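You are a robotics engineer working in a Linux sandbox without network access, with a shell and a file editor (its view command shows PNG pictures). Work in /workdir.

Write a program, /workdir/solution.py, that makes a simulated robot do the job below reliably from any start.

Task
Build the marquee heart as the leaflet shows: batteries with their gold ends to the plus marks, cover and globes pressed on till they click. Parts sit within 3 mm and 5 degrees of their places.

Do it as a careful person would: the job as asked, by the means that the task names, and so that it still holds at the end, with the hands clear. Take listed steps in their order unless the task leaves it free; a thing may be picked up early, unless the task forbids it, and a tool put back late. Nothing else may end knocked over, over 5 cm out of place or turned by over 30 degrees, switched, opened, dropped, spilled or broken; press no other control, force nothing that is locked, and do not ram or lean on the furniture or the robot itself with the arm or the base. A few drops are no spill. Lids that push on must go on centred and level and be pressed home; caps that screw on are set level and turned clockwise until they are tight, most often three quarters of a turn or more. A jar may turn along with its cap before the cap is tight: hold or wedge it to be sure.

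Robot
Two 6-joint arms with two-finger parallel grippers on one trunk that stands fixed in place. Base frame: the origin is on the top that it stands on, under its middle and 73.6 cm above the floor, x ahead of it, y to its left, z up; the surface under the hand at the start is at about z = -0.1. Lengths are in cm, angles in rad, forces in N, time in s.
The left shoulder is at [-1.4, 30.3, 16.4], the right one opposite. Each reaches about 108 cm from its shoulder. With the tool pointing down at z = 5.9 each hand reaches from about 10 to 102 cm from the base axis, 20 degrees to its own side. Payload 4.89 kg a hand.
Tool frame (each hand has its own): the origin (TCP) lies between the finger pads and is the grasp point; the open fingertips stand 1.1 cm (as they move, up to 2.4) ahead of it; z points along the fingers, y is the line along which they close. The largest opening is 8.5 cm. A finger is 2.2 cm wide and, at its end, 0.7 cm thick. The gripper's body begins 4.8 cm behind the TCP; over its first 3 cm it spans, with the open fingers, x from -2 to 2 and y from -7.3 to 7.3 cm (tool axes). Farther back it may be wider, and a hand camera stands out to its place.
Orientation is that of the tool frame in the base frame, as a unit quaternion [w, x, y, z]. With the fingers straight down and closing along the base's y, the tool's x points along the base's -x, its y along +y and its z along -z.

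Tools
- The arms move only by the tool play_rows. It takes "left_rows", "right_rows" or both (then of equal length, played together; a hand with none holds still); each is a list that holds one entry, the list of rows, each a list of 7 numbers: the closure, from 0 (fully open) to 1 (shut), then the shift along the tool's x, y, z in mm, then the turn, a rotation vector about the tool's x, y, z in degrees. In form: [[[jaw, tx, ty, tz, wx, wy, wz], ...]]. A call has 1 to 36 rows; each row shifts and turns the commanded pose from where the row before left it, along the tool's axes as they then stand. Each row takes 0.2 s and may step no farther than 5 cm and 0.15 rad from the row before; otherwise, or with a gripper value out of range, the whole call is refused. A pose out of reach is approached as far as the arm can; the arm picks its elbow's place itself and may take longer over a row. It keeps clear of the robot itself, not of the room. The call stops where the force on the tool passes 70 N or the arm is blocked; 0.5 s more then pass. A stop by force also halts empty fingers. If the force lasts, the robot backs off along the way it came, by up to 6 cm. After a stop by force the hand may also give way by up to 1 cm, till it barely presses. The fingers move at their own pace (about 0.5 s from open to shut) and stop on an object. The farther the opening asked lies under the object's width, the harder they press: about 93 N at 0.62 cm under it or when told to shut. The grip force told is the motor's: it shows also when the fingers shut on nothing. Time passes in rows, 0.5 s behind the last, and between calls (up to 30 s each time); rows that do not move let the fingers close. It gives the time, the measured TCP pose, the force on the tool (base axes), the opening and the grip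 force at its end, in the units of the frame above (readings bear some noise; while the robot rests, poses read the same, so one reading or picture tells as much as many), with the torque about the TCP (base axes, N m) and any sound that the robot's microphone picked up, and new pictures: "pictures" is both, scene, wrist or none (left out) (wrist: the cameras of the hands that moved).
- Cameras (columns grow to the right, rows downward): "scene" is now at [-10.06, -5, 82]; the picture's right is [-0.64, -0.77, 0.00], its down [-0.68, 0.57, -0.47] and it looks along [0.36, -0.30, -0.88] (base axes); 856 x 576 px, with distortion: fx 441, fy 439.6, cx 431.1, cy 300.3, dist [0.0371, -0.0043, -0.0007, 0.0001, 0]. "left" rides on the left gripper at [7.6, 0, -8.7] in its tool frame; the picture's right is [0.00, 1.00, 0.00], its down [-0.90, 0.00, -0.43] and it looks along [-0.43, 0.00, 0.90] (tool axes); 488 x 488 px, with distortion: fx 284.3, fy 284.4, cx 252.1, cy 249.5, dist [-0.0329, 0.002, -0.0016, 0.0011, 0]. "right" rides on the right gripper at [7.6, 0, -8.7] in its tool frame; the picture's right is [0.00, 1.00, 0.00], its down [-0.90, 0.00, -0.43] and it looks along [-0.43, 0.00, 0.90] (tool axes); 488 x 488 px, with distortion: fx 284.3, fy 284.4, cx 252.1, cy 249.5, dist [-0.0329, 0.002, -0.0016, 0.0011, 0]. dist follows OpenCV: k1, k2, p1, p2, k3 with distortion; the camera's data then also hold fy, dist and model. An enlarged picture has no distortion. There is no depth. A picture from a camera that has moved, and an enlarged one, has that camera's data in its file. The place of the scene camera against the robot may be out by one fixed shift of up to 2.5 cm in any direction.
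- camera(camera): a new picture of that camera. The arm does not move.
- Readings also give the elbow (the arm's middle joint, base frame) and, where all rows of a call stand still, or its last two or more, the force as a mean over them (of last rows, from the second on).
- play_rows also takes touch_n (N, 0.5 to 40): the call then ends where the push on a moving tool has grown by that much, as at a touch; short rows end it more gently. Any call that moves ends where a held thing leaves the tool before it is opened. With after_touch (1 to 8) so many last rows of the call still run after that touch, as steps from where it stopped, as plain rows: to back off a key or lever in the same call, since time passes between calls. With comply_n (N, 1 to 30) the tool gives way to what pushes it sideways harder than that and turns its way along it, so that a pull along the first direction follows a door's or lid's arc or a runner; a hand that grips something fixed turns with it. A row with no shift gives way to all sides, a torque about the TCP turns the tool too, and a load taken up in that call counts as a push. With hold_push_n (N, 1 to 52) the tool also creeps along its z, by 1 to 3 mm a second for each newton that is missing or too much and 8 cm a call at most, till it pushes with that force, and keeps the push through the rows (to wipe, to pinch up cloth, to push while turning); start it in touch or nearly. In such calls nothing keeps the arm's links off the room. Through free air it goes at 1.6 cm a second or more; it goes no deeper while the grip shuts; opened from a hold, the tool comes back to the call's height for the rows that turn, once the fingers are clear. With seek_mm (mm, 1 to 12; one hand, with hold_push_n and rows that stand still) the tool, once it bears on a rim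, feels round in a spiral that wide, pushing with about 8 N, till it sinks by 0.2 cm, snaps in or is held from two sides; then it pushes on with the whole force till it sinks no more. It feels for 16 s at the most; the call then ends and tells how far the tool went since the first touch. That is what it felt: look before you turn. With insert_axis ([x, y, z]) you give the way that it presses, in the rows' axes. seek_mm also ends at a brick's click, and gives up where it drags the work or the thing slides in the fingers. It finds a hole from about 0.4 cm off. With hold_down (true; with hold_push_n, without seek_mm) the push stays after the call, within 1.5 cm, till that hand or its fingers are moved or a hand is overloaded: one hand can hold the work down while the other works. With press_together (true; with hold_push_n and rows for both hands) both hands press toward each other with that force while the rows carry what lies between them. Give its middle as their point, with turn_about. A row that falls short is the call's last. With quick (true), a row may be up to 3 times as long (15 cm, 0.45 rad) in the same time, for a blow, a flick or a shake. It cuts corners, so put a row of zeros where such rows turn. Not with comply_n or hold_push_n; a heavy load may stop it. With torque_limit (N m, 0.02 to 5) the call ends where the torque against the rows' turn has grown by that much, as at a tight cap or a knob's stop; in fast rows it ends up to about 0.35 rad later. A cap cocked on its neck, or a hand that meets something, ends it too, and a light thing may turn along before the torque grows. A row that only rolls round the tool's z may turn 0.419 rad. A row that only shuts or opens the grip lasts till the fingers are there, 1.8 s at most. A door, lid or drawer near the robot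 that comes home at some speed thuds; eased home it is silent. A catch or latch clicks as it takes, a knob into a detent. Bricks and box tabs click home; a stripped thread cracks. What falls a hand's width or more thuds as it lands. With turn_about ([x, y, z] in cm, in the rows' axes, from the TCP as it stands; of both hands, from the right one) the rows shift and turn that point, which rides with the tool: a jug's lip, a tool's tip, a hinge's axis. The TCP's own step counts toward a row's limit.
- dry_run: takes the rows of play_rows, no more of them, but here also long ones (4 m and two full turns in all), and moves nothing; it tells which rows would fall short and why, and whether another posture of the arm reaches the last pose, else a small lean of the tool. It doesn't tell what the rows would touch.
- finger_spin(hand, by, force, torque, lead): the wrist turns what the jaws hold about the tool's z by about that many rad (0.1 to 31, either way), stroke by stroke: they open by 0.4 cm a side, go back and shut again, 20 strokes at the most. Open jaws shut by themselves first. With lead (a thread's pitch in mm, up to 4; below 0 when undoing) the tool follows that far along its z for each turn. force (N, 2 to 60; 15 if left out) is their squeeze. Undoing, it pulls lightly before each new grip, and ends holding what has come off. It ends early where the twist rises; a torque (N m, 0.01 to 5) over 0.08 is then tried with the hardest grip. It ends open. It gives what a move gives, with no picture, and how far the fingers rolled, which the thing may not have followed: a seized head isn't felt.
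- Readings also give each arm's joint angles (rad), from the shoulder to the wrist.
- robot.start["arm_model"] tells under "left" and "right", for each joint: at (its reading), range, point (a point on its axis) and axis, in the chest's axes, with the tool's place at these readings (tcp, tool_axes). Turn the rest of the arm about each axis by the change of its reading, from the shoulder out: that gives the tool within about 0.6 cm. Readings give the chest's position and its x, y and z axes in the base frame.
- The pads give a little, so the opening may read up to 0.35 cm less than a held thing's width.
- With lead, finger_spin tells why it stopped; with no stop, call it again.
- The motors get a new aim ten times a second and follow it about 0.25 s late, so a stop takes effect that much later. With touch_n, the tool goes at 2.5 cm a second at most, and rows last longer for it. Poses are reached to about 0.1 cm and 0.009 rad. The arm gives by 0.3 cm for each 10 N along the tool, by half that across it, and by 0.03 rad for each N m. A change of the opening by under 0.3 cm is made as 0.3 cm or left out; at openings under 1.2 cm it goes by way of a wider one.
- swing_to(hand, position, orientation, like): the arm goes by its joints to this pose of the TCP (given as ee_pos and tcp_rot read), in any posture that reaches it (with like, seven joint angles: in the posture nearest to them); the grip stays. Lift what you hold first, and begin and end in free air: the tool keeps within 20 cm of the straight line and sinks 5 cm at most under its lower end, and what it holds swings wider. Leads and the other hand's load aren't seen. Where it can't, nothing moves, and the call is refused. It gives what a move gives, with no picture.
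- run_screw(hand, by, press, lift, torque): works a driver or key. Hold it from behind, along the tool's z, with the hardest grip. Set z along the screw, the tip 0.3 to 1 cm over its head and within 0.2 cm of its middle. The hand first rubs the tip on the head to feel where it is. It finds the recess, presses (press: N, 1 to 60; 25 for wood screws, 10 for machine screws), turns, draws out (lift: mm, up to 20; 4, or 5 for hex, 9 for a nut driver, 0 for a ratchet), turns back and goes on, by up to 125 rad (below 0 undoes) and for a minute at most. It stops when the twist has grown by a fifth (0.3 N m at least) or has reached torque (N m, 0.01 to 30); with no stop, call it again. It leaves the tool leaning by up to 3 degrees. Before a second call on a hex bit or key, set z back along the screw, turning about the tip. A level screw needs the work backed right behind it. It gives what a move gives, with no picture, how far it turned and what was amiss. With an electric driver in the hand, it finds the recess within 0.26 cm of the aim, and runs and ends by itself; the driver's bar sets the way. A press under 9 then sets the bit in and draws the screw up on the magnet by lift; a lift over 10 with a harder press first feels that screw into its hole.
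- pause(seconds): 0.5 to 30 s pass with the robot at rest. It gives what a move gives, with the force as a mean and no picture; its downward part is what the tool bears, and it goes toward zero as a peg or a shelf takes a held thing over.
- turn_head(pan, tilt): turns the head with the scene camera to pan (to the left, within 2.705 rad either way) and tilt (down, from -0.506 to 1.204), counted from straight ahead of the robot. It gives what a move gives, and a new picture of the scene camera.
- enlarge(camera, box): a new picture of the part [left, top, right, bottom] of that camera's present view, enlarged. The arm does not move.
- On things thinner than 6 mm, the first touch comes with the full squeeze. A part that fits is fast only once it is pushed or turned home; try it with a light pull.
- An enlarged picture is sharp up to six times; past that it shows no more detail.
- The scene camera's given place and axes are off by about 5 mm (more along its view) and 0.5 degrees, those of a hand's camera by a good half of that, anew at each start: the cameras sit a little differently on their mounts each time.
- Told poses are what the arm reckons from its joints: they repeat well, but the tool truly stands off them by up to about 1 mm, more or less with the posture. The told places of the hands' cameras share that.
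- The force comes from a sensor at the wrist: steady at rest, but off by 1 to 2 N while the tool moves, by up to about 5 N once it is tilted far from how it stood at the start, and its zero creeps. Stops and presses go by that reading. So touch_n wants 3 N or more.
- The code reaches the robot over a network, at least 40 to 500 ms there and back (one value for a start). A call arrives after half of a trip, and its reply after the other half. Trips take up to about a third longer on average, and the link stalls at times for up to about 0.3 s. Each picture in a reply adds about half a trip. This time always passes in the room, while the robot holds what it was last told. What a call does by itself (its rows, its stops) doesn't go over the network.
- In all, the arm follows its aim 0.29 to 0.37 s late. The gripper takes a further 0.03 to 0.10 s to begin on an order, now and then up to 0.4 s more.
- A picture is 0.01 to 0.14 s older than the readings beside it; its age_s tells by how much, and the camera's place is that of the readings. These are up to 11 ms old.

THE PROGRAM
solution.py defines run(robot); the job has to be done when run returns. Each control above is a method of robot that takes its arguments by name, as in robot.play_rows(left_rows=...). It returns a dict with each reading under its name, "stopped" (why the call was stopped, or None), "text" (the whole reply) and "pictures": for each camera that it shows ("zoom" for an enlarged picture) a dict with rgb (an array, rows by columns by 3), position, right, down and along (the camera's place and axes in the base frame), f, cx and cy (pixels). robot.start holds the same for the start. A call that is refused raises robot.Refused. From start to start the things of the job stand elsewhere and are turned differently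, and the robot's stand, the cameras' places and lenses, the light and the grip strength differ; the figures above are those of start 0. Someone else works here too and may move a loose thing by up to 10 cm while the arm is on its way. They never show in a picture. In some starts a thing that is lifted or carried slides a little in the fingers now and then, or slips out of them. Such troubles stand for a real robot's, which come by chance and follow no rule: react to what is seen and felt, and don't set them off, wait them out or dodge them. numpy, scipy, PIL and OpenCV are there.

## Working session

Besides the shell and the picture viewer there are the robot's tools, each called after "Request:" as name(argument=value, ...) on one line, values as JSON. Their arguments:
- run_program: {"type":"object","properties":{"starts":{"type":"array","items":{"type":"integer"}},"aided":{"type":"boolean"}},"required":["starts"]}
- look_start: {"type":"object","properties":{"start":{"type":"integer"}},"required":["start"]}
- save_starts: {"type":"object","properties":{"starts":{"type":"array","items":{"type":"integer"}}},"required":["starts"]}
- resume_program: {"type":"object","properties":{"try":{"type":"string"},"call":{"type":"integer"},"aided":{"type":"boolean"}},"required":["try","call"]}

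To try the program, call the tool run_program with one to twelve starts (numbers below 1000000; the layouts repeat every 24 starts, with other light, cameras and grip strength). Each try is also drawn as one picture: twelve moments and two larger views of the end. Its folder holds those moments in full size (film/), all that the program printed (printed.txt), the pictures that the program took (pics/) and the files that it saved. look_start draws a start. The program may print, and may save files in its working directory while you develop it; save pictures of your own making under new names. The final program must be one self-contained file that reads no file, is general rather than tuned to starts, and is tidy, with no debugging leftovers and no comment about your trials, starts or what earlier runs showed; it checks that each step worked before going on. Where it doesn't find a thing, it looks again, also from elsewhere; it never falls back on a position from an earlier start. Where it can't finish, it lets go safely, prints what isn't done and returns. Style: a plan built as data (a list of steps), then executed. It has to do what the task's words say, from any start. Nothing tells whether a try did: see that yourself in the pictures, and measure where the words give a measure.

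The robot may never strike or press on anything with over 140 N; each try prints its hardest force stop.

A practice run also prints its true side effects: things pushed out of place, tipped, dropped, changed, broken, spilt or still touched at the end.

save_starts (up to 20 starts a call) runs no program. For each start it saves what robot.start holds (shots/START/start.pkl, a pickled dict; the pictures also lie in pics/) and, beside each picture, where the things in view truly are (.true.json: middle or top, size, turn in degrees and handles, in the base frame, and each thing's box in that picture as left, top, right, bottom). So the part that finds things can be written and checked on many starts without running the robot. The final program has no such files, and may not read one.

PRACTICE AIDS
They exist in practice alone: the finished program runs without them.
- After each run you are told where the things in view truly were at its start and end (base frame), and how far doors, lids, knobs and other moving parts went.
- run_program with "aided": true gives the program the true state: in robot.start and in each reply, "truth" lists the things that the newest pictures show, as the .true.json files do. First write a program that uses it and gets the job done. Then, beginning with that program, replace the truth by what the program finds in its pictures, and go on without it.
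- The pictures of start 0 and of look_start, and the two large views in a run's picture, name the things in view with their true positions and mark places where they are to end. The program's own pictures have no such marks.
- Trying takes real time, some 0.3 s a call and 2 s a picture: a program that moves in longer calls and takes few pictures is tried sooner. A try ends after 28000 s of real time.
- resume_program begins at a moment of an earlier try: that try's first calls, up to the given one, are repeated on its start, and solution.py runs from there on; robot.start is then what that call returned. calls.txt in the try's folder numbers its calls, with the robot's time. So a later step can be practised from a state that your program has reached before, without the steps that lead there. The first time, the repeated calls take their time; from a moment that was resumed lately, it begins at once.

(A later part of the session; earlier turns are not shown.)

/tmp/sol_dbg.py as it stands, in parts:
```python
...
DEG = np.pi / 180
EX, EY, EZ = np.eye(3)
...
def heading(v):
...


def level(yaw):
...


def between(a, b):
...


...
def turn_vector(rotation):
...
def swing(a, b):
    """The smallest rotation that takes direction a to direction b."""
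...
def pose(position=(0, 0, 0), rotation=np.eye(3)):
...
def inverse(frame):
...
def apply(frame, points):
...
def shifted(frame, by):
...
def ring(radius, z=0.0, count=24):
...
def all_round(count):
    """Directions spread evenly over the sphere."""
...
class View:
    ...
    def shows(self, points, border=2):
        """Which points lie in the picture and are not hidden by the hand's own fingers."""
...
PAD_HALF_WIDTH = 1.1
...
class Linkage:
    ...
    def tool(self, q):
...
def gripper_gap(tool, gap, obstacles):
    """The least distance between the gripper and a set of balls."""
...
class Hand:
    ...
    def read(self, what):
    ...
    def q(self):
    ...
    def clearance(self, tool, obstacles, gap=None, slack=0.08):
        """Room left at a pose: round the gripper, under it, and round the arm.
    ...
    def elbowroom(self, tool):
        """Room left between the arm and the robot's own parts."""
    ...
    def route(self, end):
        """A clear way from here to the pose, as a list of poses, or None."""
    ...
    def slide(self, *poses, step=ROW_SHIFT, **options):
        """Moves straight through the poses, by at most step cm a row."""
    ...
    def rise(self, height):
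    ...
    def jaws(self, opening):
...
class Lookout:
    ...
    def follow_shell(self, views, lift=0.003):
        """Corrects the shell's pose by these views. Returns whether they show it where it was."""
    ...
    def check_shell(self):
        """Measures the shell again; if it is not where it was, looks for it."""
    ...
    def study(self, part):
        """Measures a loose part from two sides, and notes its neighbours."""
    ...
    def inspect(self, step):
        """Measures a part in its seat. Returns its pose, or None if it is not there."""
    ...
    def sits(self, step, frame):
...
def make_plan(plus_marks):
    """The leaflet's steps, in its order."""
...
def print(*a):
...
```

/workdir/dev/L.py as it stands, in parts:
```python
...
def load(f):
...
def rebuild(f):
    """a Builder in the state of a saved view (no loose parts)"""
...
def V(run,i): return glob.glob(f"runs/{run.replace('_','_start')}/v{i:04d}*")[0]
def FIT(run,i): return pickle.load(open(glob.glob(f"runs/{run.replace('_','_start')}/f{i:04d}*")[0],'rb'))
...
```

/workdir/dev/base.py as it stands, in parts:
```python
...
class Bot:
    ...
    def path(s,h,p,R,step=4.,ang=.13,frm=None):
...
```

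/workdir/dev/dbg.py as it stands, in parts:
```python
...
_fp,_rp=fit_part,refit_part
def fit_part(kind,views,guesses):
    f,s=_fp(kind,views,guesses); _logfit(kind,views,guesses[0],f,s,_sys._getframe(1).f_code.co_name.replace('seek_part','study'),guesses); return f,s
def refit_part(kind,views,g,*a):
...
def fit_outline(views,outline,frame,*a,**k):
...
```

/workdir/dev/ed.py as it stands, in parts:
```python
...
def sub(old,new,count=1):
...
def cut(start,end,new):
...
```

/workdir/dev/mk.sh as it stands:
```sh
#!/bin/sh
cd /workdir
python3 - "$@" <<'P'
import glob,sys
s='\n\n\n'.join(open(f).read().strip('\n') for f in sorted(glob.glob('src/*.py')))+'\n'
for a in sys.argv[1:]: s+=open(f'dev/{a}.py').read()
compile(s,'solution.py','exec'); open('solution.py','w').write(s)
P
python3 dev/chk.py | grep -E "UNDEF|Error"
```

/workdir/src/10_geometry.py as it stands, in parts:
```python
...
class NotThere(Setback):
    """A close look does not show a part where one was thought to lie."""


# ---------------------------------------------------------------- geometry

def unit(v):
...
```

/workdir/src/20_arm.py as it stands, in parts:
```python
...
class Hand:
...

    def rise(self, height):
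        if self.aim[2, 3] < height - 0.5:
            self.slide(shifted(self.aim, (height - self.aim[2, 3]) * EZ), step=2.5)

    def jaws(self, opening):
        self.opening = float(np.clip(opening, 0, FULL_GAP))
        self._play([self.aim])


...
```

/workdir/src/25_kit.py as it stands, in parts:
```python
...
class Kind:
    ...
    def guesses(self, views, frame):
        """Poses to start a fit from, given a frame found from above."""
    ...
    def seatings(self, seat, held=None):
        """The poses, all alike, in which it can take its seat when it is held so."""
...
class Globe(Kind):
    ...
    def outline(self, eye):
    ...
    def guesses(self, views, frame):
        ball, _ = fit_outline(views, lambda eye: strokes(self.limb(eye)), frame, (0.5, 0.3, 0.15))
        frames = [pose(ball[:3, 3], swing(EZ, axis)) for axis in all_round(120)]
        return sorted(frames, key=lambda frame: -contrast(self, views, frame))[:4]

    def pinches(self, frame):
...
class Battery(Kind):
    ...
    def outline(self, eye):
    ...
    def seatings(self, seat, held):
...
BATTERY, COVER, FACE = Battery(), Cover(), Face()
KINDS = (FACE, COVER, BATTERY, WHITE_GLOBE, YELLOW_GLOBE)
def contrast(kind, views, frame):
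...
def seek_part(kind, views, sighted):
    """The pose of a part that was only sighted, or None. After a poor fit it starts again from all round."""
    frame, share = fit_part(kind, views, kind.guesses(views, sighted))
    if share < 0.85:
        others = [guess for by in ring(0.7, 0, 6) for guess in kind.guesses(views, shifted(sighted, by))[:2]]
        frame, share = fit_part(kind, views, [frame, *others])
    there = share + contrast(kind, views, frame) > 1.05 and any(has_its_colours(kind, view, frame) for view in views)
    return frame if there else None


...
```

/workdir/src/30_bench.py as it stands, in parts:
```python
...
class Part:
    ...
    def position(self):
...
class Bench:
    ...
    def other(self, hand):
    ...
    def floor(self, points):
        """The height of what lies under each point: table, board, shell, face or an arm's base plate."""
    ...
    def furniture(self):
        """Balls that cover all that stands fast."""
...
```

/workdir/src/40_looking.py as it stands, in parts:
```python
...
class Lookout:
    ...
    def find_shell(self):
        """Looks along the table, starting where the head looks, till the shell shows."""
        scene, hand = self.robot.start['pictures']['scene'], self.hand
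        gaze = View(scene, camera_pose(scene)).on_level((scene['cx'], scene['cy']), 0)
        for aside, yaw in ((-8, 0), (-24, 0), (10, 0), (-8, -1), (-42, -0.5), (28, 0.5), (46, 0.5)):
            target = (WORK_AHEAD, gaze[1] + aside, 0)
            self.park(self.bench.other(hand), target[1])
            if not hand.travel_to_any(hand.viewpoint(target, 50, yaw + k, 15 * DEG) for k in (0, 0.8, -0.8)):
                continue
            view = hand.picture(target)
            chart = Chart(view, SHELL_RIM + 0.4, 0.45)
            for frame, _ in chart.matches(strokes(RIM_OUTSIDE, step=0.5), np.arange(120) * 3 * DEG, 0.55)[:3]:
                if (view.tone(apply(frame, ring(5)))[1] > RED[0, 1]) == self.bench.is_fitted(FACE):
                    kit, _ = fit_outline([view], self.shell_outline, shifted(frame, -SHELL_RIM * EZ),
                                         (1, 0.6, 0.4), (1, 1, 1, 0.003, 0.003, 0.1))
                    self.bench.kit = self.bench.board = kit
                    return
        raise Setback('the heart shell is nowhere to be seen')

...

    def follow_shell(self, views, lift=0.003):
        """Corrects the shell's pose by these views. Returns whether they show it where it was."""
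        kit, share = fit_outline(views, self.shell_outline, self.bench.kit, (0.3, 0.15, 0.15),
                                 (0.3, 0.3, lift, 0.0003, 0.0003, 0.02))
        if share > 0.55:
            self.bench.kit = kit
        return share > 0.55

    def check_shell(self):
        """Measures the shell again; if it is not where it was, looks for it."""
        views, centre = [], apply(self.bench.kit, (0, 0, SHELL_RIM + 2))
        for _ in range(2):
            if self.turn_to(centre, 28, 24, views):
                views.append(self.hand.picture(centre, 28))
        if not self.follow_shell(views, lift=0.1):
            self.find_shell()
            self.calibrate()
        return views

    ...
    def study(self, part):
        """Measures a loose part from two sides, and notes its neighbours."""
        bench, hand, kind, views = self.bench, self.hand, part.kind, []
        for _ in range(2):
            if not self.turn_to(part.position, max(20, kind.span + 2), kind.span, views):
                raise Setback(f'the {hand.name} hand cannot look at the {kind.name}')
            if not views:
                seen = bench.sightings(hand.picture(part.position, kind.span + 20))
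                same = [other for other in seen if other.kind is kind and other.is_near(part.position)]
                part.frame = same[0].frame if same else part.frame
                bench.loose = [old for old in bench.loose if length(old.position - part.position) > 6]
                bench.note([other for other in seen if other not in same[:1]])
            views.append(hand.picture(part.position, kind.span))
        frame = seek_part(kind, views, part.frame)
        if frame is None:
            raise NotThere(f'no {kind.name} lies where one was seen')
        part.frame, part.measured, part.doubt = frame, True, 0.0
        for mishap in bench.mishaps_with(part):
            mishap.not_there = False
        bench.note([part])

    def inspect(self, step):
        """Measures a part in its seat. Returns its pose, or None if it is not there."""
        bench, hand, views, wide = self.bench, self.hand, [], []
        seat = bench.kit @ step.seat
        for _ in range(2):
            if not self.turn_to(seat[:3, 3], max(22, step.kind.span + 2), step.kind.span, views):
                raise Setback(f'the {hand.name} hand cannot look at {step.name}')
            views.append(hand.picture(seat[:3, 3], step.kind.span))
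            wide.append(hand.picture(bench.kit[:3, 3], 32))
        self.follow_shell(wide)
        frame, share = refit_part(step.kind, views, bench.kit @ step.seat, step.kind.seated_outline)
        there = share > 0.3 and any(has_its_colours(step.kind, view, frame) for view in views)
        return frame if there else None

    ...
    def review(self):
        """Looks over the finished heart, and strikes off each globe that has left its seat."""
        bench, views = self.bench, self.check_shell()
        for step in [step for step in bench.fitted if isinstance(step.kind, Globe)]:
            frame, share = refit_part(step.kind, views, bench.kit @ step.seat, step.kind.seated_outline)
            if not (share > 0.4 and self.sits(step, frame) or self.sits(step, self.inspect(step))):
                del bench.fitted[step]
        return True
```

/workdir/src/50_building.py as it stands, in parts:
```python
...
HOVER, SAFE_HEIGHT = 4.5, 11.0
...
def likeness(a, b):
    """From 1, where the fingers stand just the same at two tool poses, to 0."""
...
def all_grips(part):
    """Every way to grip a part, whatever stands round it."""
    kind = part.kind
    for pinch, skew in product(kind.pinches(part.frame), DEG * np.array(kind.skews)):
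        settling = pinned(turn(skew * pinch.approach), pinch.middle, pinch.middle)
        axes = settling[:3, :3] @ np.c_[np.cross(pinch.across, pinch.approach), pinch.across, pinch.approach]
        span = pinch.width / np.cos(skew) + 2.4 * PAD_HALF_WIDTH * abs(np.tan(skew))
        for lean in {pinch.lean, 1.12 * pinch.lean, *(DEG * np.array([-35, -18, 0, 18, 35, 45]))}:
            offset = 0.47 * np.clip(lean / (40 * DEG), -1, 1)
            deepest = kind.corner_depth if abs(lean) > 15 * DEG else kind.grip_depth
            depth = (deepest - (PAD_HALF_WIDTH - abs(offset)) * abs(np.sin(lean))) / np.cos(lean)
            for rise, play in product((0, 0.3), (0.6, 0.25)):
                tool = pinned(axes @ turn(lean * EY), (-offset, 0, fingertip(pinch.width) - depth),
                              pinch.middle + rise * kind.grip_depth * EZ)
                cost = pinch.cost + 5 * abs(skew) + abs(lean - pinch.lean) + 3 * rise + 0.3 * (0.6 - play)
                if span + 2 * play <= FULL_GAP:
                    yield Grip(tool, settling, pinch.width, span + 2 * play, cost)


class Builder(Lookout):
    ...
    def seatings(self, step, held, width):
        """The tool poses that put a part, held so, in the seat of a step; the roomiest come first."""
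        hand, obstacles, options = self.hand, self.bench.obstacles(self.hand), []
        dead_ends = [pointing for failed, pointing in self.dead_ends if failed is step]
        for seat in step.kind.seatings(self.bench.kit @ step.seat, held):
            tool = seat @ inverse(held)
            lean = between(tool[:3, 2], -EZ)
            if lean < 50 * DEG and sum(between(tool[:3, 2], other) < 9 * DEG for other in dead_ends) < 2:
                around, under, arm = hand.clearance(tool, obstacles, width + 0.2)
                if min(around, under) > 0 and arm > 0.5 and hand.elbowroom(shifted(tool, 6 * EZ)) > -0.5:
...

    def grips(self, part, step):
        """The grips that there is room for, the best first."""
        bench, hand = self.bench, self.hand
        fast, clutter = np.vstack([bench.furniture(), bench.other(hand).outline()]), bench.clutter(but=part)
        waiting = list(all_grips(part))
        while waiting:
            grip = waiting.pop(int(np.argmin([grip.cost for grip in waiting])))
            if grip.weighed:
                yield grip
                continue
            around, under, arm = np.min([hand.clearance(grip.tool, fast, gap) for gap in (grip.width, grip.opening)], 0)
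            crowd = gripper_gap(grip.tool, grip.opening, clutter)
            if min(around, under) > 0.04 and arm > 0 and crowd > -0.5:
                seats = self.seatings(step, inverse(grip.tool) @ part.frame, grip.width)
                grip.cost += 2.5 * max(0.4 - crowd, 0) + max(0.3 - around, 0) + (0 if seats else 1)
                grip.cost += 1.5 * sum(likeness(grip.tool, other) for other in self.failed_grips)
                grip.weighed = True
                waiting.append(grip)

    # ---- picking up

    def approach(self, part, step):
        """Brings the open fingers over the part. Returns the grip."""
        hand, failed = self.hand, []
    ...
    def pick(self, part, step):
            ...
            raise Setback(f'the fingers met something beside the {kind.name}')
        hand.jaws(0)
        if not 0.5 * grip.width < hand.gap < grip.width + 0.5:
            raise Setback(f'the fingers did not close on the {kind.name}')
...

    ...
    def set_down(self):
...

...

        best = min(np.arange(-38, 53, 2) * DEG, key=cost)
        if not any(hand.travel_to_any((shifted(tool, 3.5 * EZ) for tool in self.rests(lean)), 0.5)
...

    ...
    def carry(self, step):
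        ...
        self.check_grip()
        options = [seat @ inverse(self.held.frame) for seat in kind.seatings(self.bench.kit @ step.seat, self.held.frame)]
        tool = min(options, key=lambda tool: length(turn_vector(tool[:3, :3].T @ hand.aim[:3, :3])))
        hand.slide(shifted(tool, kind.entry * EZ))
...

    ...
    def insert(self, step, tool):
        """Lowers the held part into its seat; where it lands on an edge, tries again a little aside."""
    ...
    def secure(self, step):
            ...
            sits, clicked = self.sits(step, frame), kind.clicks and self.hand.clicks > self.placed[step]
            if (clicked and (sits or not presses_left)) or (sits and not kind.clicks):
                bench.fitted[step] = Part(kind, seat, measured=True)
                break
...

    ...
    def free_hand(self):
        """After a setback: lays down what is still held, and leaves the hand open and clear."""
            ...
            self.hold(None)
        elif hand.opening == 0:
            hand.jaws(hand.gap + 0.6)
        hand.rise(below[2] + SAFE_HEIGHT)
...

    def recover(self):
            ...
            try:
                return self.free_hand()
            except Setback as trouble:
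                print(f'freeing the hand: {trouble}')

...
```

```bash
cd /workdir && cat > dev/t.py <<'E'
from ed import *
# grips
sub("""        for lean in {pinch.lean, 1.12 * pinch.lean, *(DEG * np.array([-35, -18, 0, 18, 35, 45]))}:
            offset = 0.47 * np.clip(lean / (40 * DEG), -1, 1)
            deepest = kind.corner_depth if abs(lean) > 15 * DEG else kind.grip_depth
            depth = (deepest - (PAD_HALF_WIDTH - abs(offset)) * abs(np.sin(lean))) / np.cos(lean)
""","""        for lean in {pinch.lean, 1.12 * pinch.lean, *(DEG * np.array([-35, -18, 0, 18, 35, 45, 55]))}:
            deepest = kind.corner_depth if abs(lean) > 15 * DEG else kind.grip_depth
            sine, cosine = abs(np.sin(lean)), np.cos(lean)
            offset = (PAD_HALF_WIDTH - 0.03 - deepest / (sine + cosine)) * np.clip(lean / (40 * DEG), -1, 1)
            depth = (deepest - (PAD_HALF_WIDTH - abs(offset)) * sine) / cosine
""")
sub("""            lean = between(tool[:3, 2], -EZ)
            if lean < 50 * DEG and sum(between(tool[:3, 2], other) < 9 * DEG for other in dead_ends) < 2:
""","""            lean, roll = between(tool[:3, 2], -EZ), abs(np.arcsin(tool[2, 1]))
            tried = sum(between(tool[:3, 2], other) < 9 * DEG for other in dead_ends)
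            if lean < 50 * DEG and roll < 9 * DEG and tried < 2:
""")
sub("""            if min(around, under) > 0.04 and arm > 0 and crowd > -0.5:
""","""            if min(around, under, arm) > 0.04 and crowd > -0.5 and hand.elbowroom(shifted(grip.tool, HOVER * EZ)) > 0:
""")
sub("""        hand.jaws(0)
        if not 0.5 * grip.width < hand.gap < grip.width + 0.5:""","""        hand.jaws(grip.width)
        hand.jaws(0)
        if not 0.5 * grip.width < hand.gap < grip.width + 0.35:""")
sub("""        elif hand.opening == 0:
""","""        elif hand.read('gripper_force') > 3:
""")
sub("np.arange(-38, 53, 2)","np.arange(-38, 57, 2)")
# rise
sub("""    def rise(self, height):
        if self.aim[2, 3] < height - 0.5:
            self.slide(shifted(self.aim, (height - self.aim[2, 3]) * EZ), step=2.5)
""","""    def rise(self, height):
        \"\"\"Goes up to this height, and as far away from the arm's base as the elbow needs.\"\"\"
        climb, out = height - self.aim[2, 3], self.linkage.mirror @ level(self.q[0])
        if climb > 0.5:
            ends = [shifted(self.aim, climb * EZ + away * out) for away in (0, 2, 4, 7)]
            end = next((tool for tool in ends if self.elbowroom(tool) > 0), ends[0])
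            self.slide(shifted(self.aim, min(climb, 3) * EZ), end, step=2.5)
""")
# secure
sub("""            if (clicked and (sits or not presses_left)) or (sits and not kind.clicks):
""","""            down = sits and position[2] < seat[2, 3] + 0.08
            if (sits and (clicked or not kind.clicks)) or (not presses_left and (clicked or down)):
""")
# shell
sub("""                    self.bench.kit = self.bench.board = kit
""","""                    self.bench.kit = kit
                    if not self.bench.fitted:
                        self.bench.board = kit
""")
cut("    def follow_shell(","    def check_shell(",'''    def follow_shell(self, views, lift=0.003):
        """Corrects the shell's pose by these views; it counts as tilted only if need be. Returns whether it shows."""
        for reaches, spread in (((0.3, 0.15, 0.15), (0.3, 0.3, lift, 0.0003, 0.0003, 0.02)),
                                ((1.5, 1, 0.6, 0.4, 0.25, 0.15, 0.15), (1, 1, 1, 0.05, 0.05, 0.1))):
            kit, share = fit_outline(views, self.shell_outline, self.bench.kit, reaches, spread)
            if share > 0.55:
                self.bench.kit = kit
                return True
        return False

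''')
sub("""        self.follow_shell(wide)
""","""        if not self.follow_shell(wide):
            self.check_shell()
""")
sub("""            if not (share > 0.4 and self.sits(step, frame) or self.sits(step, self.inspect(step))):
""","""            if not (share > 0.4 and self.sits(step, frame)) and self.inspect(step) is None:
""")
# plausibility
sub("""        frames = [pose(ball[:3, 3], swing(EZ, axis)) for axis in all_round(120)]
        return sorted(frames, key=lambda frame: -contrast(self, views, frame))[:4]
""","""        frames = sorted((pose(ball[:3, 3], swing(EZ, axis)) for axis in all_round(120)),
                        key=lambda frame: -contrast(self, views, frame))
        return frames[:3] + [frame for frame in frames[3:] if frame[2, 2] < 0.3][:2]
""")
cut("def fit_part(","    there = share",'''def fit_part(kind, views, guesses, floor=-np.inf):
    """The pose above the floor in which a part fits the views best, and the share of its outline that was found."""
    def merit(fit):
        sunk = max(floor - 0.2 - apply(fit[0], kind.foot)[:, 2].min(), 0)
        return fit[1] + contrast(kind, views, fit[0]) - min(2 * sunk, 0.4)

    reaches = kind.span * np.array([0.06, 0.04, 0.02, 0.012, 0.012])
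    return max((fit_outline(views, kind.outline, guess, reaches) for guess in guesses), key=merit)


def seek_part(kind, views, sighted, floor):
    """The pose of a part that was only sighted, or None. After a poor fit it starts again from all round."""
    frame, share = fit_part(kind, views, kind.guesses(views, sighted), floor)
    if share < 0.85:
        others = [guess for by in ring(0.7, 0, 6) for guess in kind.guesses(views, shifted(sighted, by))[:2]]
        frame, share = fit_part(kind, views, [frame, *others], floor)
''')
sub("frame = seek_part(kind, views, part.frame)","frame = seek_part(kind, views, part.frame, bench.floor(part.position + ring(kind.span / 3)).min())")
E
python3 dev/t.py && sed -i 's/^def fit_part(kind,views,guesses):/def fit_part(kind,views,guesses,*a):/; s/f,s=_fp(kind,views,guesses);/f,s=_fp(kind,views,guesses,*a);/' dev/dbg.py && sh dev/mk.sh dbg; python3 dev/chk.py; cat dev/refit.py | head -40; ls runs/024_start37 | sed -n '1,400p' | grep -E "v0(6[5-9]|7[0-3])" | tr '\n' ' '; grep -h "shell" runs/024_start37/log.txt | cut -c1-150 | head -20
```

```text
unknown attrs: ['_getframe', 'co_name', 'f_code', 'process_time']
unused attrs/methods: ['__getattr__']
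long lines: [1647, 1886, 1895, 1898, 1905, 1906, 1909, 1915, 1925, 1926, 1927, 1929, 1931, 1934, 1935, 1951]
# re-run saved fits with the present source: refit.py RUNGLOB KIND [who]
from L import *
K={k.name:k for k in KINDS}
for d in sorted(glob.glob('runs/'+sys.argv[1].replace('_','_start')+'*')):
  for fn in sorted(glob.glob(d+'/f0*'+(sys.argv[3] if len(sys.argv)>3 else '')+'*.pkl')):
    F=pickle.load(open(fn,'rb'))
    if sys.argv[2] not in F['kind']: continue
    k=K[F['kind']]; vs=[load(glob.glob(f'{d}/v{j:04d}*')[0]) for j in F['ids']]; g=F['guesses'][0]
    if 'study' in fn: f,s=fit_part(k,vs,F['guesses'])
    else: f,s=refit_part(k,vs,g,k.seated_outline if 'inspect' in fn else None)
    ax=0 if k is BATTERY else 2
    print(fn[5:-4],f"{F['share']:.2f}->{s:.2f}",'vs old',f[:3,3]-F['frame'][:3,3],f"{between(f[:3,ax],F['frame'][:3,ax])/DEG:.1f}",'vs guess',f[:3,3]-g[:3,3],f"{between(f[:3,ax],g[:3,ax])/DEG:.1f}")
v0653_inspect.pkl v0654_inspect.pkl v0656_inspect.pkl v0657_inspect.pkl v0660_inspect.pkl v0661_inspect.pkl v0663_inspect.pkl v0664_inspect.pkl v0667_inspect.pkl v0668_inspect.pkl v0670_inspect.pkl v0671_inspect.pkl v0673_check_shell.pkl v0678_check_shell.pkl v0682_find_shell.pkl v0685_calibrate.pkl v0688_calibrate.pkl v0691_calibrate.pkl v0694_calibrate.pkl v0696_calibrate.pkl v0699_calibrate.pkl v0704_check_shell.pkl v0706_check_shell.pkl v0708_inspect.pkl v0709_inspect.pkl v0712_inspect.pkl v0713_inspect.pkl v0716_inspect.pkl v0717_inspect.pkl v0719_inspect.pkl v0720_inspect.pkl v0723_inspect.pkl v0724_inspect.pkl v0727_inspect.pkl v0728_inspect.pkl v0730_inspect.pkl v0731_inspect.pkl v0734_inspect.pkl v0735_inspect.pkl v0738_inspect.pkl v0739_inspect.pkl   5 find_shell shell 0.60 [ 31.09 -48.77   0.87] moved [-0.21 -0.09  0.47] [-0.06 -0.   -1.21]
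  10 calibrate shell 0.91 [ 31.23 -48.78   0.76] moved [ 0.13 -0.   -0.12] [ 0.08  0.08 -0.03]
  76 follow_shell shell 0.97 [ 31.15 -48.71   0.76] moved [-0.08  0.06  0.  ] [0.   0.   0.05]
  536 follow_shell shell 0.99 [ 31.18 -48.8    0.76] moved [ 0.02 -0.06  0.  ] [-0.   0.  -0.1]
  654 follow_shell shell 0.30 [ 31.27 -48.77   0.76] moved [ 0.08  0.03 -0.  ] [-0.    0.    1.83]
  661 follow_shell shell 0.29 [ 31.25 -48.77   0.76] moved [ 0.06  0.03 -0.  ] [0.   0.   1.82]
  668 follow_shell shell 0.29 [ 31.25 -48.78   0.76] moved [ 0.05  0.01 -0.  ] [-0.    0.    1.85]
  673 follow_shell shell 0.22 [ 31.24 -48.82   0.71] moved [ 0.05 -0.03 -0.05] [0.   0.   1.53]
  682 find_shell shell 0.98 [ 32.17 -48.25   2.02] moved [0.21 0.03 1.62] [-0.02 -0.26 -1.09]
  685 calibrate shell 0.36 [ 32.17 -48.14   1.45] moved [ 0.01  0.11 -0.56] [ 0.1  -0.17  0.35]
the last look: the shell does not fit its pictures
  704 follow_shell shell 0.59 [ 32.13 -48.18   1.91] moved [-0.04  0.07 -0.1 ] [ 0.    0.   -0.11]
  709 follow_shell shell 0.42 [ 32.18 -48.21   1.91] moved [ 0.05 -0.03 -0.  ] [ 0.    0.   -0.29]
  717 follow_shell shell 0.57 [ 32.25 -48.23   1.92] moved [ 0.12 -0.05  0.  ] [ 0.   -0.    0.88]
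  724 follow_shell shell 0.50 [ 32.12 -48.2    1.91] moved [-0.13  0.03 -0.  ] [ 0.   -0.   -0.91]
  731 follow_shell shell 0.44 [ 32.14 -48.27   1.91] moved [-0.11 -0.04 -0.  ] [ 0.   -0.    0.39]
  739 follow_shell shell 0.53 [ 32.15 -48.27   1.91] moved [-0.1  -0.04 -0.  ] [ 0.   -0.    0.02]
  746 follow_shell shell 0.63 [ 32.12 -48.24   1.91] moved [-0.13 -0.   -0.  ] [ 0.   -0.   -0.44]
  752 follow_shell shell 0.55 [ 32.18 -48.27   1.91] moved [ 0.06 -0.03  0.  ] [ 0.   -0.    0.17]
  758 follow_shell shell 0.45 [ 32.15 -48.22   1.91] moved [0.03 0.01 0.  ] [ 0.   -0.   -0.52]
```

```bash
cd /workdir && python3 - <<'E'
import json,glob
for f in glob.glob('shots/23/**/*.true.json',recursive=True):
    d=json.load(open(f)); 
    for t in (d if isinstance(d,list) else d.get('things',d)):
        s=json.dumps(t)
        if 'batt' in s or 'cell' in s: print(f.split('/')[-1],s[:250])
E
head -30 runs/024_start47/log.txt | cut -c1-200
```

```text
000_scene.true.json {"name": "battery", "centre": [40.5, -63.0, 1.1], "size": [4.9, 1.4, 1.5], "yaw": -94.0, "tilt": 0, "foot_top_z": [0.4, 1.8]}
000_scene.true.json {"name": "battery cover", "centre": [14.0, -79.2, 0.9], "size": [6.5, 5.2, 1.0], "yaw": 117.0, "tilt": 0, "foot_top_z": [0.4, 1.3], "box": [504, 259, 522, 278]}
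000_right.true.json {"name": "battery", "centre": [40.5, -63.0, 1.1], "size": [4.9, 1.4, 1.5], "yaw": -94.0, "tilt": 0, "foot_top_z": [0.4, 1.8], "box": [412, 292, 445, 302]}
000_right.true.json {"name": "battery cover", "centre": [14.0, -79.2, 0.9], "size": [6.5, 5.2, 1.0], "yaw": 117.0, "tilt": 0, "foot_top_z": [0.4, 1.3], "box": [324, 90, 388, 155]}
000_left.true.json {"name": "battery", "centre": [40.5, -63.0, 1.1], "size": [4.9, 1.4, 1.5], "yaw": -94.0, "tilt": 0, "foot_top_z": [0.4, 1.8]}
000_left.true.json {"name": "battery cover", "centre": [14.0, -79.2, 0.9], "size": [6.5, 5.2, 1.0], "yaw": 117.0, "tilt": 0, "foot_top_z": [0.4, 1.3]}
  5 find_shell shell 0.56 [ 32.1  -46.15   0.79] moved [-0.13  0.07  0.39] [-0.08  0.13  0.23]
  10 calibrate shell 0.93 [ 31.84 -45.95   0.36] moved [-0.26  0.2  -0.42] [ 0.02 -0.06  0.07]
  38 survey f[-3, 29] b[9, -16] y[13, -11] y[10, -40] y[17, -31] w[4, -36] w[-4, -38] w[-4, -33] y[4, -46] c[-16, -34] b[-18, -8] w[-2, -16] w[6, -22] y[3, -16] leaflet [24.38 -1.1  13.14]
== battery 1 call 38 t 51 cpu 9
  41 study battery 0.88 at [  9.64 -16.57   0.63] moved [ 0.03 -0.09 -0.08] 4.0deg tilt 90
  45 grip right yaw -94 lean -18 roll 0 w 1.43 open 2.63 cost 0.57
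  46 pick battery 0.81 at [  9.63 -16.63   0.69] moved [-0.01 -0.06  0.05] 0.1deg tilt 90
  51 check_grip battery 0.98 at [0.2  0.02 2.16] moved [ 0.    0.02 -0.  ] 0.0deg tilt 90
  54 check_grip battery 0.87 at [0.2  0.02 2.16] moved [ 0.    0.01 -0.  ] 0.0deg tilt 90
  55 insert yaw -93 lean -18 roll -7 gap 1.44
    touch True [0.  0.  0.6]
   [call 61 play_rows] ['heard: snap']
    press 0.60 0.60/7N(1,1) 0.52/12N(2,3) 0.41/13N(4,1) 0.01/8N(1,3) 0.01/2N(1,1)
  68 follow_shell shell 0.98 [ 31.85 -45.87   0.36] moved [ 0.01  0.08 -0.  ] [ 0.   -0.   -0.13]
  67 inspect battery 0.70 at [-1.14  0.02  1.5 ] moved [ 0.01 -0.03  0.04] 0.1deg tilt 90
== battery 2 call 71 t 88 cpu 10
  74 study battery 0.95 at [-18.28  -8.28  -0.25] moved [ 0.08 -0.17 -0.04] 2.9deg tilt 90
battery 2: the right hand has no room to grip the battery
  84 study battery 0.91 at [-18.28  -8.27  -0.26] moved [ 0.05 -0.14 -0.05] 2.9deg tilt 90
battery 2: the right hand has no room to grip the battery
  93 study battery 0.92 at [-18.27  -8.28  -0.25] moved [ 0.09 -0.27 -0.05] 3.0deg tilt 90
battery 2: the right hand has no room to grip the battery
  103 study battery 0.94 at [-18.28  -8.28  -0.25] moved [-0.1  -0.19 -0.05] 2.9deg tilt 90
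battery 2: the right hand has no room to grip the battery
  112 study battery 0.97 at [-18.28  -8.28  -0.24] moved [ 0.09 -0.25 -0.03] 2.9deg tilt 90
battery 2: the right hand has no room to grip the battery
  138 survey f[-3, 29] w[6, -22] w[5, -23] b[3, -17]? b[-2, -2]? y[11, -40] w[2, -26] w[-2, -16] y[14, -11] y[17, -31] y[4, -16] w[4, -36] w[-4, -39] w[-4, -33] y[4, -46] c[-16, -34] b[-18, -11] leafl
  142 study battery 0.35 at [-17.69 -10.29  -0.29] moved [ 0.18  0.26 -0.08] 2.7deg tilt 90
  142 study battery 0.52 at [-18.13  -9.87  -0.26] moved [-0.44  0.42  0.03] 5.6deg tilt 92
battery 2: the right hand has no room to grip the battery
```

```bash
cd /workdir && cat > dev/u.py <<'E'
from L import *
for ids in ((654,657),(661,664),(673,678),(704,706),(709,713)):
    B,v=rebuild(V('024_37',654)); vs=[load(V('024_37',i)) for i in ids]; k0=B.bench.kit
    for R,S in (((1.5, 1, 0.6, 0.4, 0.25, 0.15, 0.15), (1, 1, 1, 0.05, 0.05, 0.1)),((2,1.5,1.5, 1,1, 0.6, 0.4, 0.25, 0.15, 0.15), (1, 1, 1, 0.05, 0.05, 0.1))):
        k,s=fit_outline(vs,B.shell_outline,k0,R,S); print(ids,round(s,2),k[:3,3]-k0[:3,3],turn_vector(k0[:3,:3].T@k[:3,:3])/DEG)
B,v=rebuild(V('024_47',77)); F=FIT('024_47',74); part=Part(BATTERY,F['frame'],True); B.bench.loose=[part]; plan=make_plan(B.bench.plus_marks)
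def att(t): return f'yaw {(heading(t[:3,1])-np.pi/2)/DEG:.0f} lean {np.arcsin(t[2,0])/DEG:.0f} roll {np.arcsin(t[2,1])/DEG:.0f}'
print(part.frame)
for g in islice(B.grips(part,plan[1]),10): print(att(g.tool),g.width,g.opening,g.cost,B.hand.route(shifted(g.tool,HOVER*EZ)) is not None)
fast=np.vstack([B.bench.furniture(),B.bench.other(B.hand).outline()])
o=[(np.min([B.hand.clearance(g.tool,fast,gap) for gap in (g.width,g.opening)],0),g) for g in all_grips(part)]
for c,g in sorted(o,key=lambda x:-x[0].min())[:12]: print(c,att(g.tool),round(g.width,2),round(g.opening,2),round(B.hand.elbowroom(shifted(g.tool,HOVER*EZ)),2))
E
python3 dev/u.py
```

```text
(654, 657) 0.52 [0.89 0.46 0.4 ] [-2.26 -2.77  1.79]
(654, 657) 0.98 [1.14 0.61 0.73] [ 1.48 -3.64  1.01]
(661, 664) 0.98 [1.13 0.62 0.74] [ 1.5  -3.71  1.02]
(661, 664) 0.98 [1.13 0.62 0.74] [ 1.5  -3.71  1.02]
(673, 678) 0.74 [0.99 0.54 0.32] [ 2.29 -5.27  1.1 ]
(673, 678) 1.0 [1.16 0.64 0.75] [ 1.58 -3.72  1.02]
(704, 706) 0.97 [1.14 0.6  0.78] [ 1.52 -3.68  1.02]
(704, 706) 0.97 [1.14 0.6  0.78] [ 1.52 -3.68  1.02]
(709, 713) 0.88 [1.19 0.59 0.75] [ 1.47 -3.71  1.02]
(709, 713) 0.88 [1.19 0.6  0.75] [ 1.47 -3.71  1.02]
[[ -0.05  -0.99  -0.1   13.18]
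 [  1.    -0.05  -0.01 -53.24]
 [  0.    -0.1    0.99   0.15]
 [  0.     0.     0.     1.  ]]
[ 0.1  -0.29 -0.14] yaw 3 lean 45 roll 0 5.01 6.21 1.89
[ 0.1  -0.29  0.06] yaw 3 lean 45 roll 0 5.01 5.51 1.89
[-0.26 -0.29  0.62] yaw -19 lean 35 roll 0 5.01 7.67 1.85
[-0.25 -0.29  0.76] yaw -19 lean 45 roll 0 5.01 7.67 2.29
[-0.26 -0.29  0.62] yaw -199 lean -35 roll 0 5.01 7.67 2.07
[-0.19 -0.3   1.2 ] yaw -225 lean -35 roll -0 1.43 5.5 1.76
[-0.19 -0.3  -0.14] yaw -45 lean 35 roll 0 1.43 5.5 0.08
[-0.23 -0.31  2.16] yaw -225 lean -35 roll -0 1.43 5.5 2.72
[-0.23 -0.31  1.  ] yaw -45 lean 35 roll 0 1.43 5.5 1.19
[-0.32 -0.29 -0.33] yaw -19 lean 55 roll 0 5.01 7.67 2.52
[-0.13 -0.35  1.24] yaw -45 lean 45 roll 0 1.43 5.5 2.1
[-0.21 -0.35  2.2 ] yaw -45 lean 45 roll 0 1.43 5.5 2.97
```

```bash
cd /workdir && python3 - <<'E'
import sys; sys.path.insert(0,'dev')
from ed import *
sub("((1.5, 1, 0.6, 0.4, 0.25, 0.15, 0.15), (1, 1, 1, 0.05, 0.05, 0.1))","(np.geomspace(2.2, 0.13, 12), (1, 1, 1, 0.05, 0.05, 0.1))")
E
python3 dev/sf.py 024_47 400 3 73 74; cat >> dev/u.py <<'E'
print(B.hand.linkage.shoulder,B.bench.board)
for c,g in sorted(o,key=lambda x:-x[0][:2].min())[:8]: print(c,att(g.tool),round(g.width,2),round(g.opening,2),round(B.hand.elbowroom(shifted(g.tool,HOVER*EZ)),2))
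E
python3 dev/u.py | tail -12
```

```text
[  6.   -42.01  16.41] [[  1.     0.05   0.    31.84]
 [ -0.05   1.     0.   -45.95]
 [ -0.    -0.     1.     0.36]
 [  0.     0.     0.     1.  ]]
[ 0.1  -0.29 -0.14] yaw 3 lean 45 roll 0 5.01 6.21 1.89
[ 0.1  -0.29  0.06] yaw 3 lean 45 roll 0 5.01 5.51 1.89
[-0.26 -0.29  0.62] yaw -19 lean 35 roll 0 5.01 7.67 1.85
[-0.25 -0.29  0.76] yaw -19 lean 45 roll 0 5.01 7.67 2.29
[-0.26 -0.29  0.62] yaw -199 lean -35 roll 0 5.01 7.67 2.07
[-0.19 -0.3   1.2 ] yaw -225 lean -35 roll -0 1.43 5.5 1.76
[-0.19 -0.3  -0.14] yaw -45 lean 35 roll 0 1.43 5.5 0.08
[-0.23 -0.31  2.16] yaw -225 lean -35 roll -0 1.43 5.5 2.72
```

View /workdir/pics/a.png

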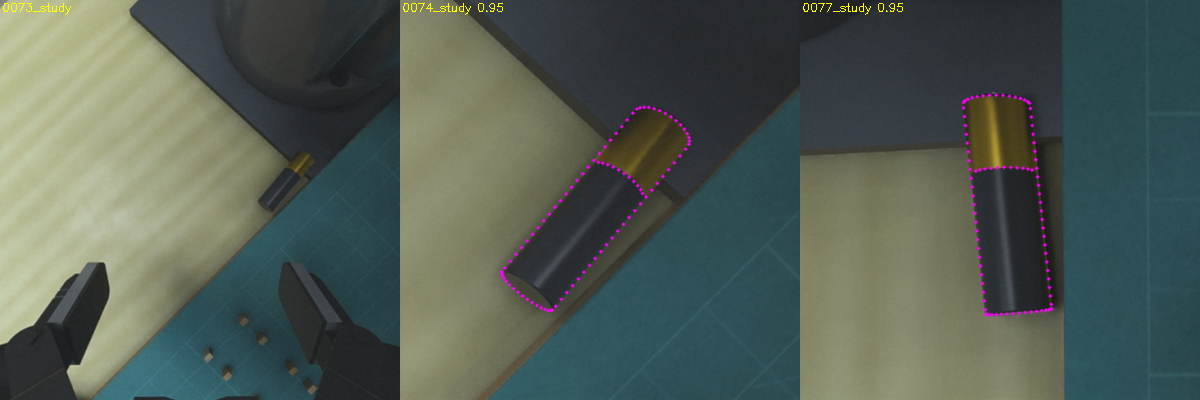

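```bash
cd /workdir && cat > dev/t.py <<'E'
from ed import *
cut("    def grips(self, part, step):","    # ---- picking up",'''    def grips(self, part, step):
        """The grips that there is room for, the best first; then those so tight that only a try by touch can tell."""
        bench, hand = self.bench, self.hand
        fast, clutter = np.vstack([bench.furniture(), bench.other(hand).outline()]), bench.clutter(but=part)
        waiting = list(all_grips(part))
        while waiting:
            grip = waiting.pop(int(np.argmin([grip.cost for grip in waiting])))
            if grip.weighed:
                yield grip
                continue
            around, under, arm = np.min([hand.clearance(grip.tool, fast, gap) for gap in (grip.width, grip.opening)], 0)
            room = min(around, under, 0.7 * arm, 0.7 * hand.elbowroom(shifted(grip.tool, HOVER * EZ)))
            crowd = gripper_gap(grip.tool, grip.opening, clutter)
            if room > -0.35 and crowd > -0.5:
                seats = self.seatings(step, inverse(grip.tool) @ part.frame, grip.width)
                grip.cost += max(0.3 - around, 0) if room > 0.04 else 4 - 8 * room
                grip.cost += 2.5 * max(0.4 - crowd, 0) + (0 if seats else 1)
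                grip.cost += 1.5 * sum(likeness(grip.tool, other) for other in self.failed_grips)
                grip.weighed = True
                waiting.append(grip)

''')
sub("""        options = [seat @ inverse(self.held.frame) for seat in kind.seatings(self.bench.kit @ step.seat, self.held.frame)]
""","""        held = self.held.frame
        options = [seat @ inverse(held) for seat in kind.seatings(self.bench.kit @ step.seat, held)]
""")
E
python3 dev/t.py && python3 dev/u.py | sed -n '15,22p'; (timeout 550 python3 dev/mc.py 0 500 > /tmp/mc1.txt 2>&1 &  timeout 550 python3 dev/mc.py 500 1000 > /tmp/mc2.txt 2>&1; wait); cat /tmp/mc1.txt /tmp/mc2.txt
```

```text
yaw 3 lean 45 roll 0 5.01 6.21 10.180491771837715 True
yaw 3 lean 45 roll 0 5.01 5.51 10.285491771837716 True
yaw -19 lean 35 roll 0 5.01 7.670088297019507 11.925821023832047 True
yaw -199 lean -35 roll 0 5.01 7.670088297019507 11.925821023832047 True
yaw -19 lean 45 roll 0 5.01 7.670088297019507 12.10035394903148 True
yaw -19 lean 55 roll 0 5.01 7.670088297019507 12.532443893552458 True
yaw -225 lean -35 roll -0 1.43 5.501321480283415 12.644235078839696 True
yaw -45 lean 35 roll 0 1.43 5.501321480283415 12.644235078839696 True
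53 white globe (40.5, 3.2, 2) [21.9 -6.5  0.2] dBase 69.1 edge 6.9 shell 11.9
58 white globe (43.1, -40.2, -5) [ 20.2 -25.2   0.1] dBase 60.4 edge 5.2 shell 19.3
68 white globe (30.5, -38.3, 3) [ 20.  -18.6   0.2] dBase 47.4 edge 5.0 shell 14.5
74 white globe (37.3, -44.1, 0) [20.9 -6.   0.1] dBase 52.8 edge 5.9 shell 10.8
204 white globe (30.6, -51.9, -4) [20.9 -6.8  0.2] dBase 48.5 edge 5.9 shell 10.9
239 white globe (29.0, -39.5, -3) [ 19.8 -14.8   0.2] dBase 44.0 edge 4.8 shell 12.2
324 white globe (38.6, -44.0, 5) [21.2  5.   0.2] dBase 53.6 edge 6.2 shell 11.1
351 battery (37.1, -43.9, -7) [-25.2 -11.1  -0.2] dBase 10.9 edge 8.2 shell 17.6
378 white globe (31.1, -48.9, 5) [-10.    4.5   1. ] dBase 15.1 edge -7.0 shell 2.2
475 battery (29.2, 5.1, -3) [-22.8  -8.3  -0.2] dBase 40.0 edge 5.8 shell 14.0
{'battery': (200, 2), 'cover': (100, 0), 'white globe': (200, 8)}
503 white globe (30.2, -39.4, -5) [ 21.7 -14.5   0.2] dBase 46.7 edge 6.7 shell 13.8
559 white globe (41.1, -38.1, 5) [21.1  0.8  0.2] dBase 56.4 edge 6.1 shell 11.6
588 white globe (44.9, -38.0, -3) [-11.   -2.2   1. ] dBase 27.9 edge -6.0 shell 1.2
604 white globe (29.1, -39.6, -3) [21.7  2.   0.2] dBase 45.0 edge 6.7 shell 11.9
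608 white globe (41.8, -38.2, 5) [ 21.5 -15.    0.1] dBase 59.2 edge 6.5 shell 13.8
624 white globe (30.3, 8.8, 6) [21.8 -4.6  0.1] dBase 67.1 edge 6.8 shell 11.8
629 white globe (30.5, 8.2, 5) [21.8 -9.5  0.2] dBase 63.5 edge 6.8 shell 12.1
633 white globe (29.3, -50.5, -4) [21.7 -7.5  0.2] dBase 47.6 edge 6.7 shell 11.7
653 white globe (38.6, -42.6, 5) [ 22.  -13.6   0.2] dBase 56.9 edge 7.0 shell 13.6
659 white globe (29.3, 12.1, -4) [21.6  0.4  0.1] dBase 69.6 edge 6.6 shell 12.2
723 white globe (36.3, 6.6, 3) [ 21.6 -22.6   0.2] dBase 59.7 edge 6.6 shell 18.4
829 white globe (30.6, -39.9, 3) [20.4  4.   0.2] dBase 45.3 edge 5.4 shell 10.3
863 white globe (39.2, -50.1, 6) [21.  -9.8  0.2] dBase 57.3 edge 6.0 shell 11.5
958 white globe (30.8, -43.9, 4) [21.5  1.2  0.2] dBase 46.1 edge 6.5 shell 11.9
983 white globe (30.6, -46.7, 4) [-12.6   3.2   1. ] dBase 12.0 edge -4.4 shell 3.1
984 white globe (37.7, -48.5, 0) [22.   0.1  0.1] dBase 54.1 edge 7.0 shell 12.6
{'battery': (200, 0), 'cover': (100, 0), 'white globe': (200, 16)}
```

```bash
cd /workdir && cat > dev/u.py <<'E'
from L import *
K={k.name:k for k in KINDS}; n=0
for d in sorted(glob.glob('runs/024_start*')):
  for fn in sorted(glob.glob(d+'/f0*study.pkl')):
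    F=pickle.load(open(fn,'rb'))
    if 'white' not in F['kind'] or F['share']<.6: continue
    k=K[F['kind']]; fs=[glob.glob(f'{d}/v{j:04d}*')[0] for j in F['ids']]; vs=[load(f) for f in fs]
    B,_=rebuild(fs[0]); g=pose(F['frame'][:3,3]+.1); fl=B.bench.floor(g[:3,3]+ring(2)).min()
    f=seek_part(k,vs,g,fl); n+=1
    if f is None: print(fn,'None',F['share']); continue
    a=between(f[:3,2],F['frame'][:3,2])/DEG; sunk=fl-apply(f,k.foot)[:,2].min()
    if a>10 or sunk>.2: print(fn[5:-4],f"{F['share']:.2f} tilt old {between(F['frame'][:3,2],EZ)/DEG:.0f} new {between(f[:3,2],EZ)/DEG:.0f} diff {a:.0f} z {f[2,3]-fl:.2f} sunk {sunk:.2f}")
print(n)
E
timeout 560 python3 dev/u.py
```

```text
024_start37/f0892_study 0.99 tilt old 5 new 5 diff 0 z 1.40 sunk 0.20
024_start43/f0336_study 0.87 tilt old 13 new 91 diff 93 z 0.98 sunk 0.06
024_start44/f0497_study 0.84 tilt old 25 new 91 diff 69 z 1.03 sunk 0.01
75
```

```bash
cd /workdir && cat dev/mm.sh; timeout 570 sh dev/mm.sh 0 18 36 2>&1 | tail -30 | cut -c1-220
```

```text
#!/bin/sh
cd /workdir
timeout 560 python3 dev/mock.py $1 $2 > /tmp/m1 2>&1 &
timeout 560 python3 dev/mock.py $2 $3 > /tmp/m2 2>&1
wait; cat /tmp/m1 /tmp/m2 | grep -v '\[\]$' | sed 's/np.float64//'; cat /tmp/m1 /tmp/m2 | wc -l
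1 (30.5, 5.4, -1) right 30s ['the face: carry 1 c0.6']
8 (30.0, 11.6, -2) left 73s ['the cover: carry 0 c2.0', 'yellow globe 2: the left hand has no room to grip the yellow globe [-13. -27.]', 'yellow globe 3: the left hand has no room to grip the yellow globe [-12. -37.]', 
9 (31.6, 9.9, 6) right 30s ['battery 1: carry 0 c2.4', 'the face: the right hand has no room to grip the face [-5. 27.]']
14 (31.5, 9.1, 1) left 53s ['white globe 5: the left hand has no room to grip the white globe [-10. -40.]']
26 (30.5, 10.9, 1) left 43s ['battery 1: carry 0 c1.7', 'white globe 3: carry 23 c0.3']
33
```

```bash
cd /workdir && cat > dev/t.py <<'E'
from ed import *
sub('''    """A close look does not show a part where one was thought to lie."""
''','''    """A close look does not show a part where one was thought to lie."""


TROUBLES = (Setback, ValueError, cv2.error)   # the last two come of a fit that has run wild
''')
sub("""                return self.free_hand()
            except Setback as trouble:""","""                return self.free_hand()
            except TROUBLES as trouble:""")
sub("""                    return True
            except Setback as trouble:""","""                    return True
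            except TROUBLES as trouble:""")
E
python3 dev/t.py && sh dev/mk.sh && python3 dev/chk.py; sh dev/mk.sh dbg; mkdir -p bak/026 && cp src/* bak/026/
```

```text
(no output)
```

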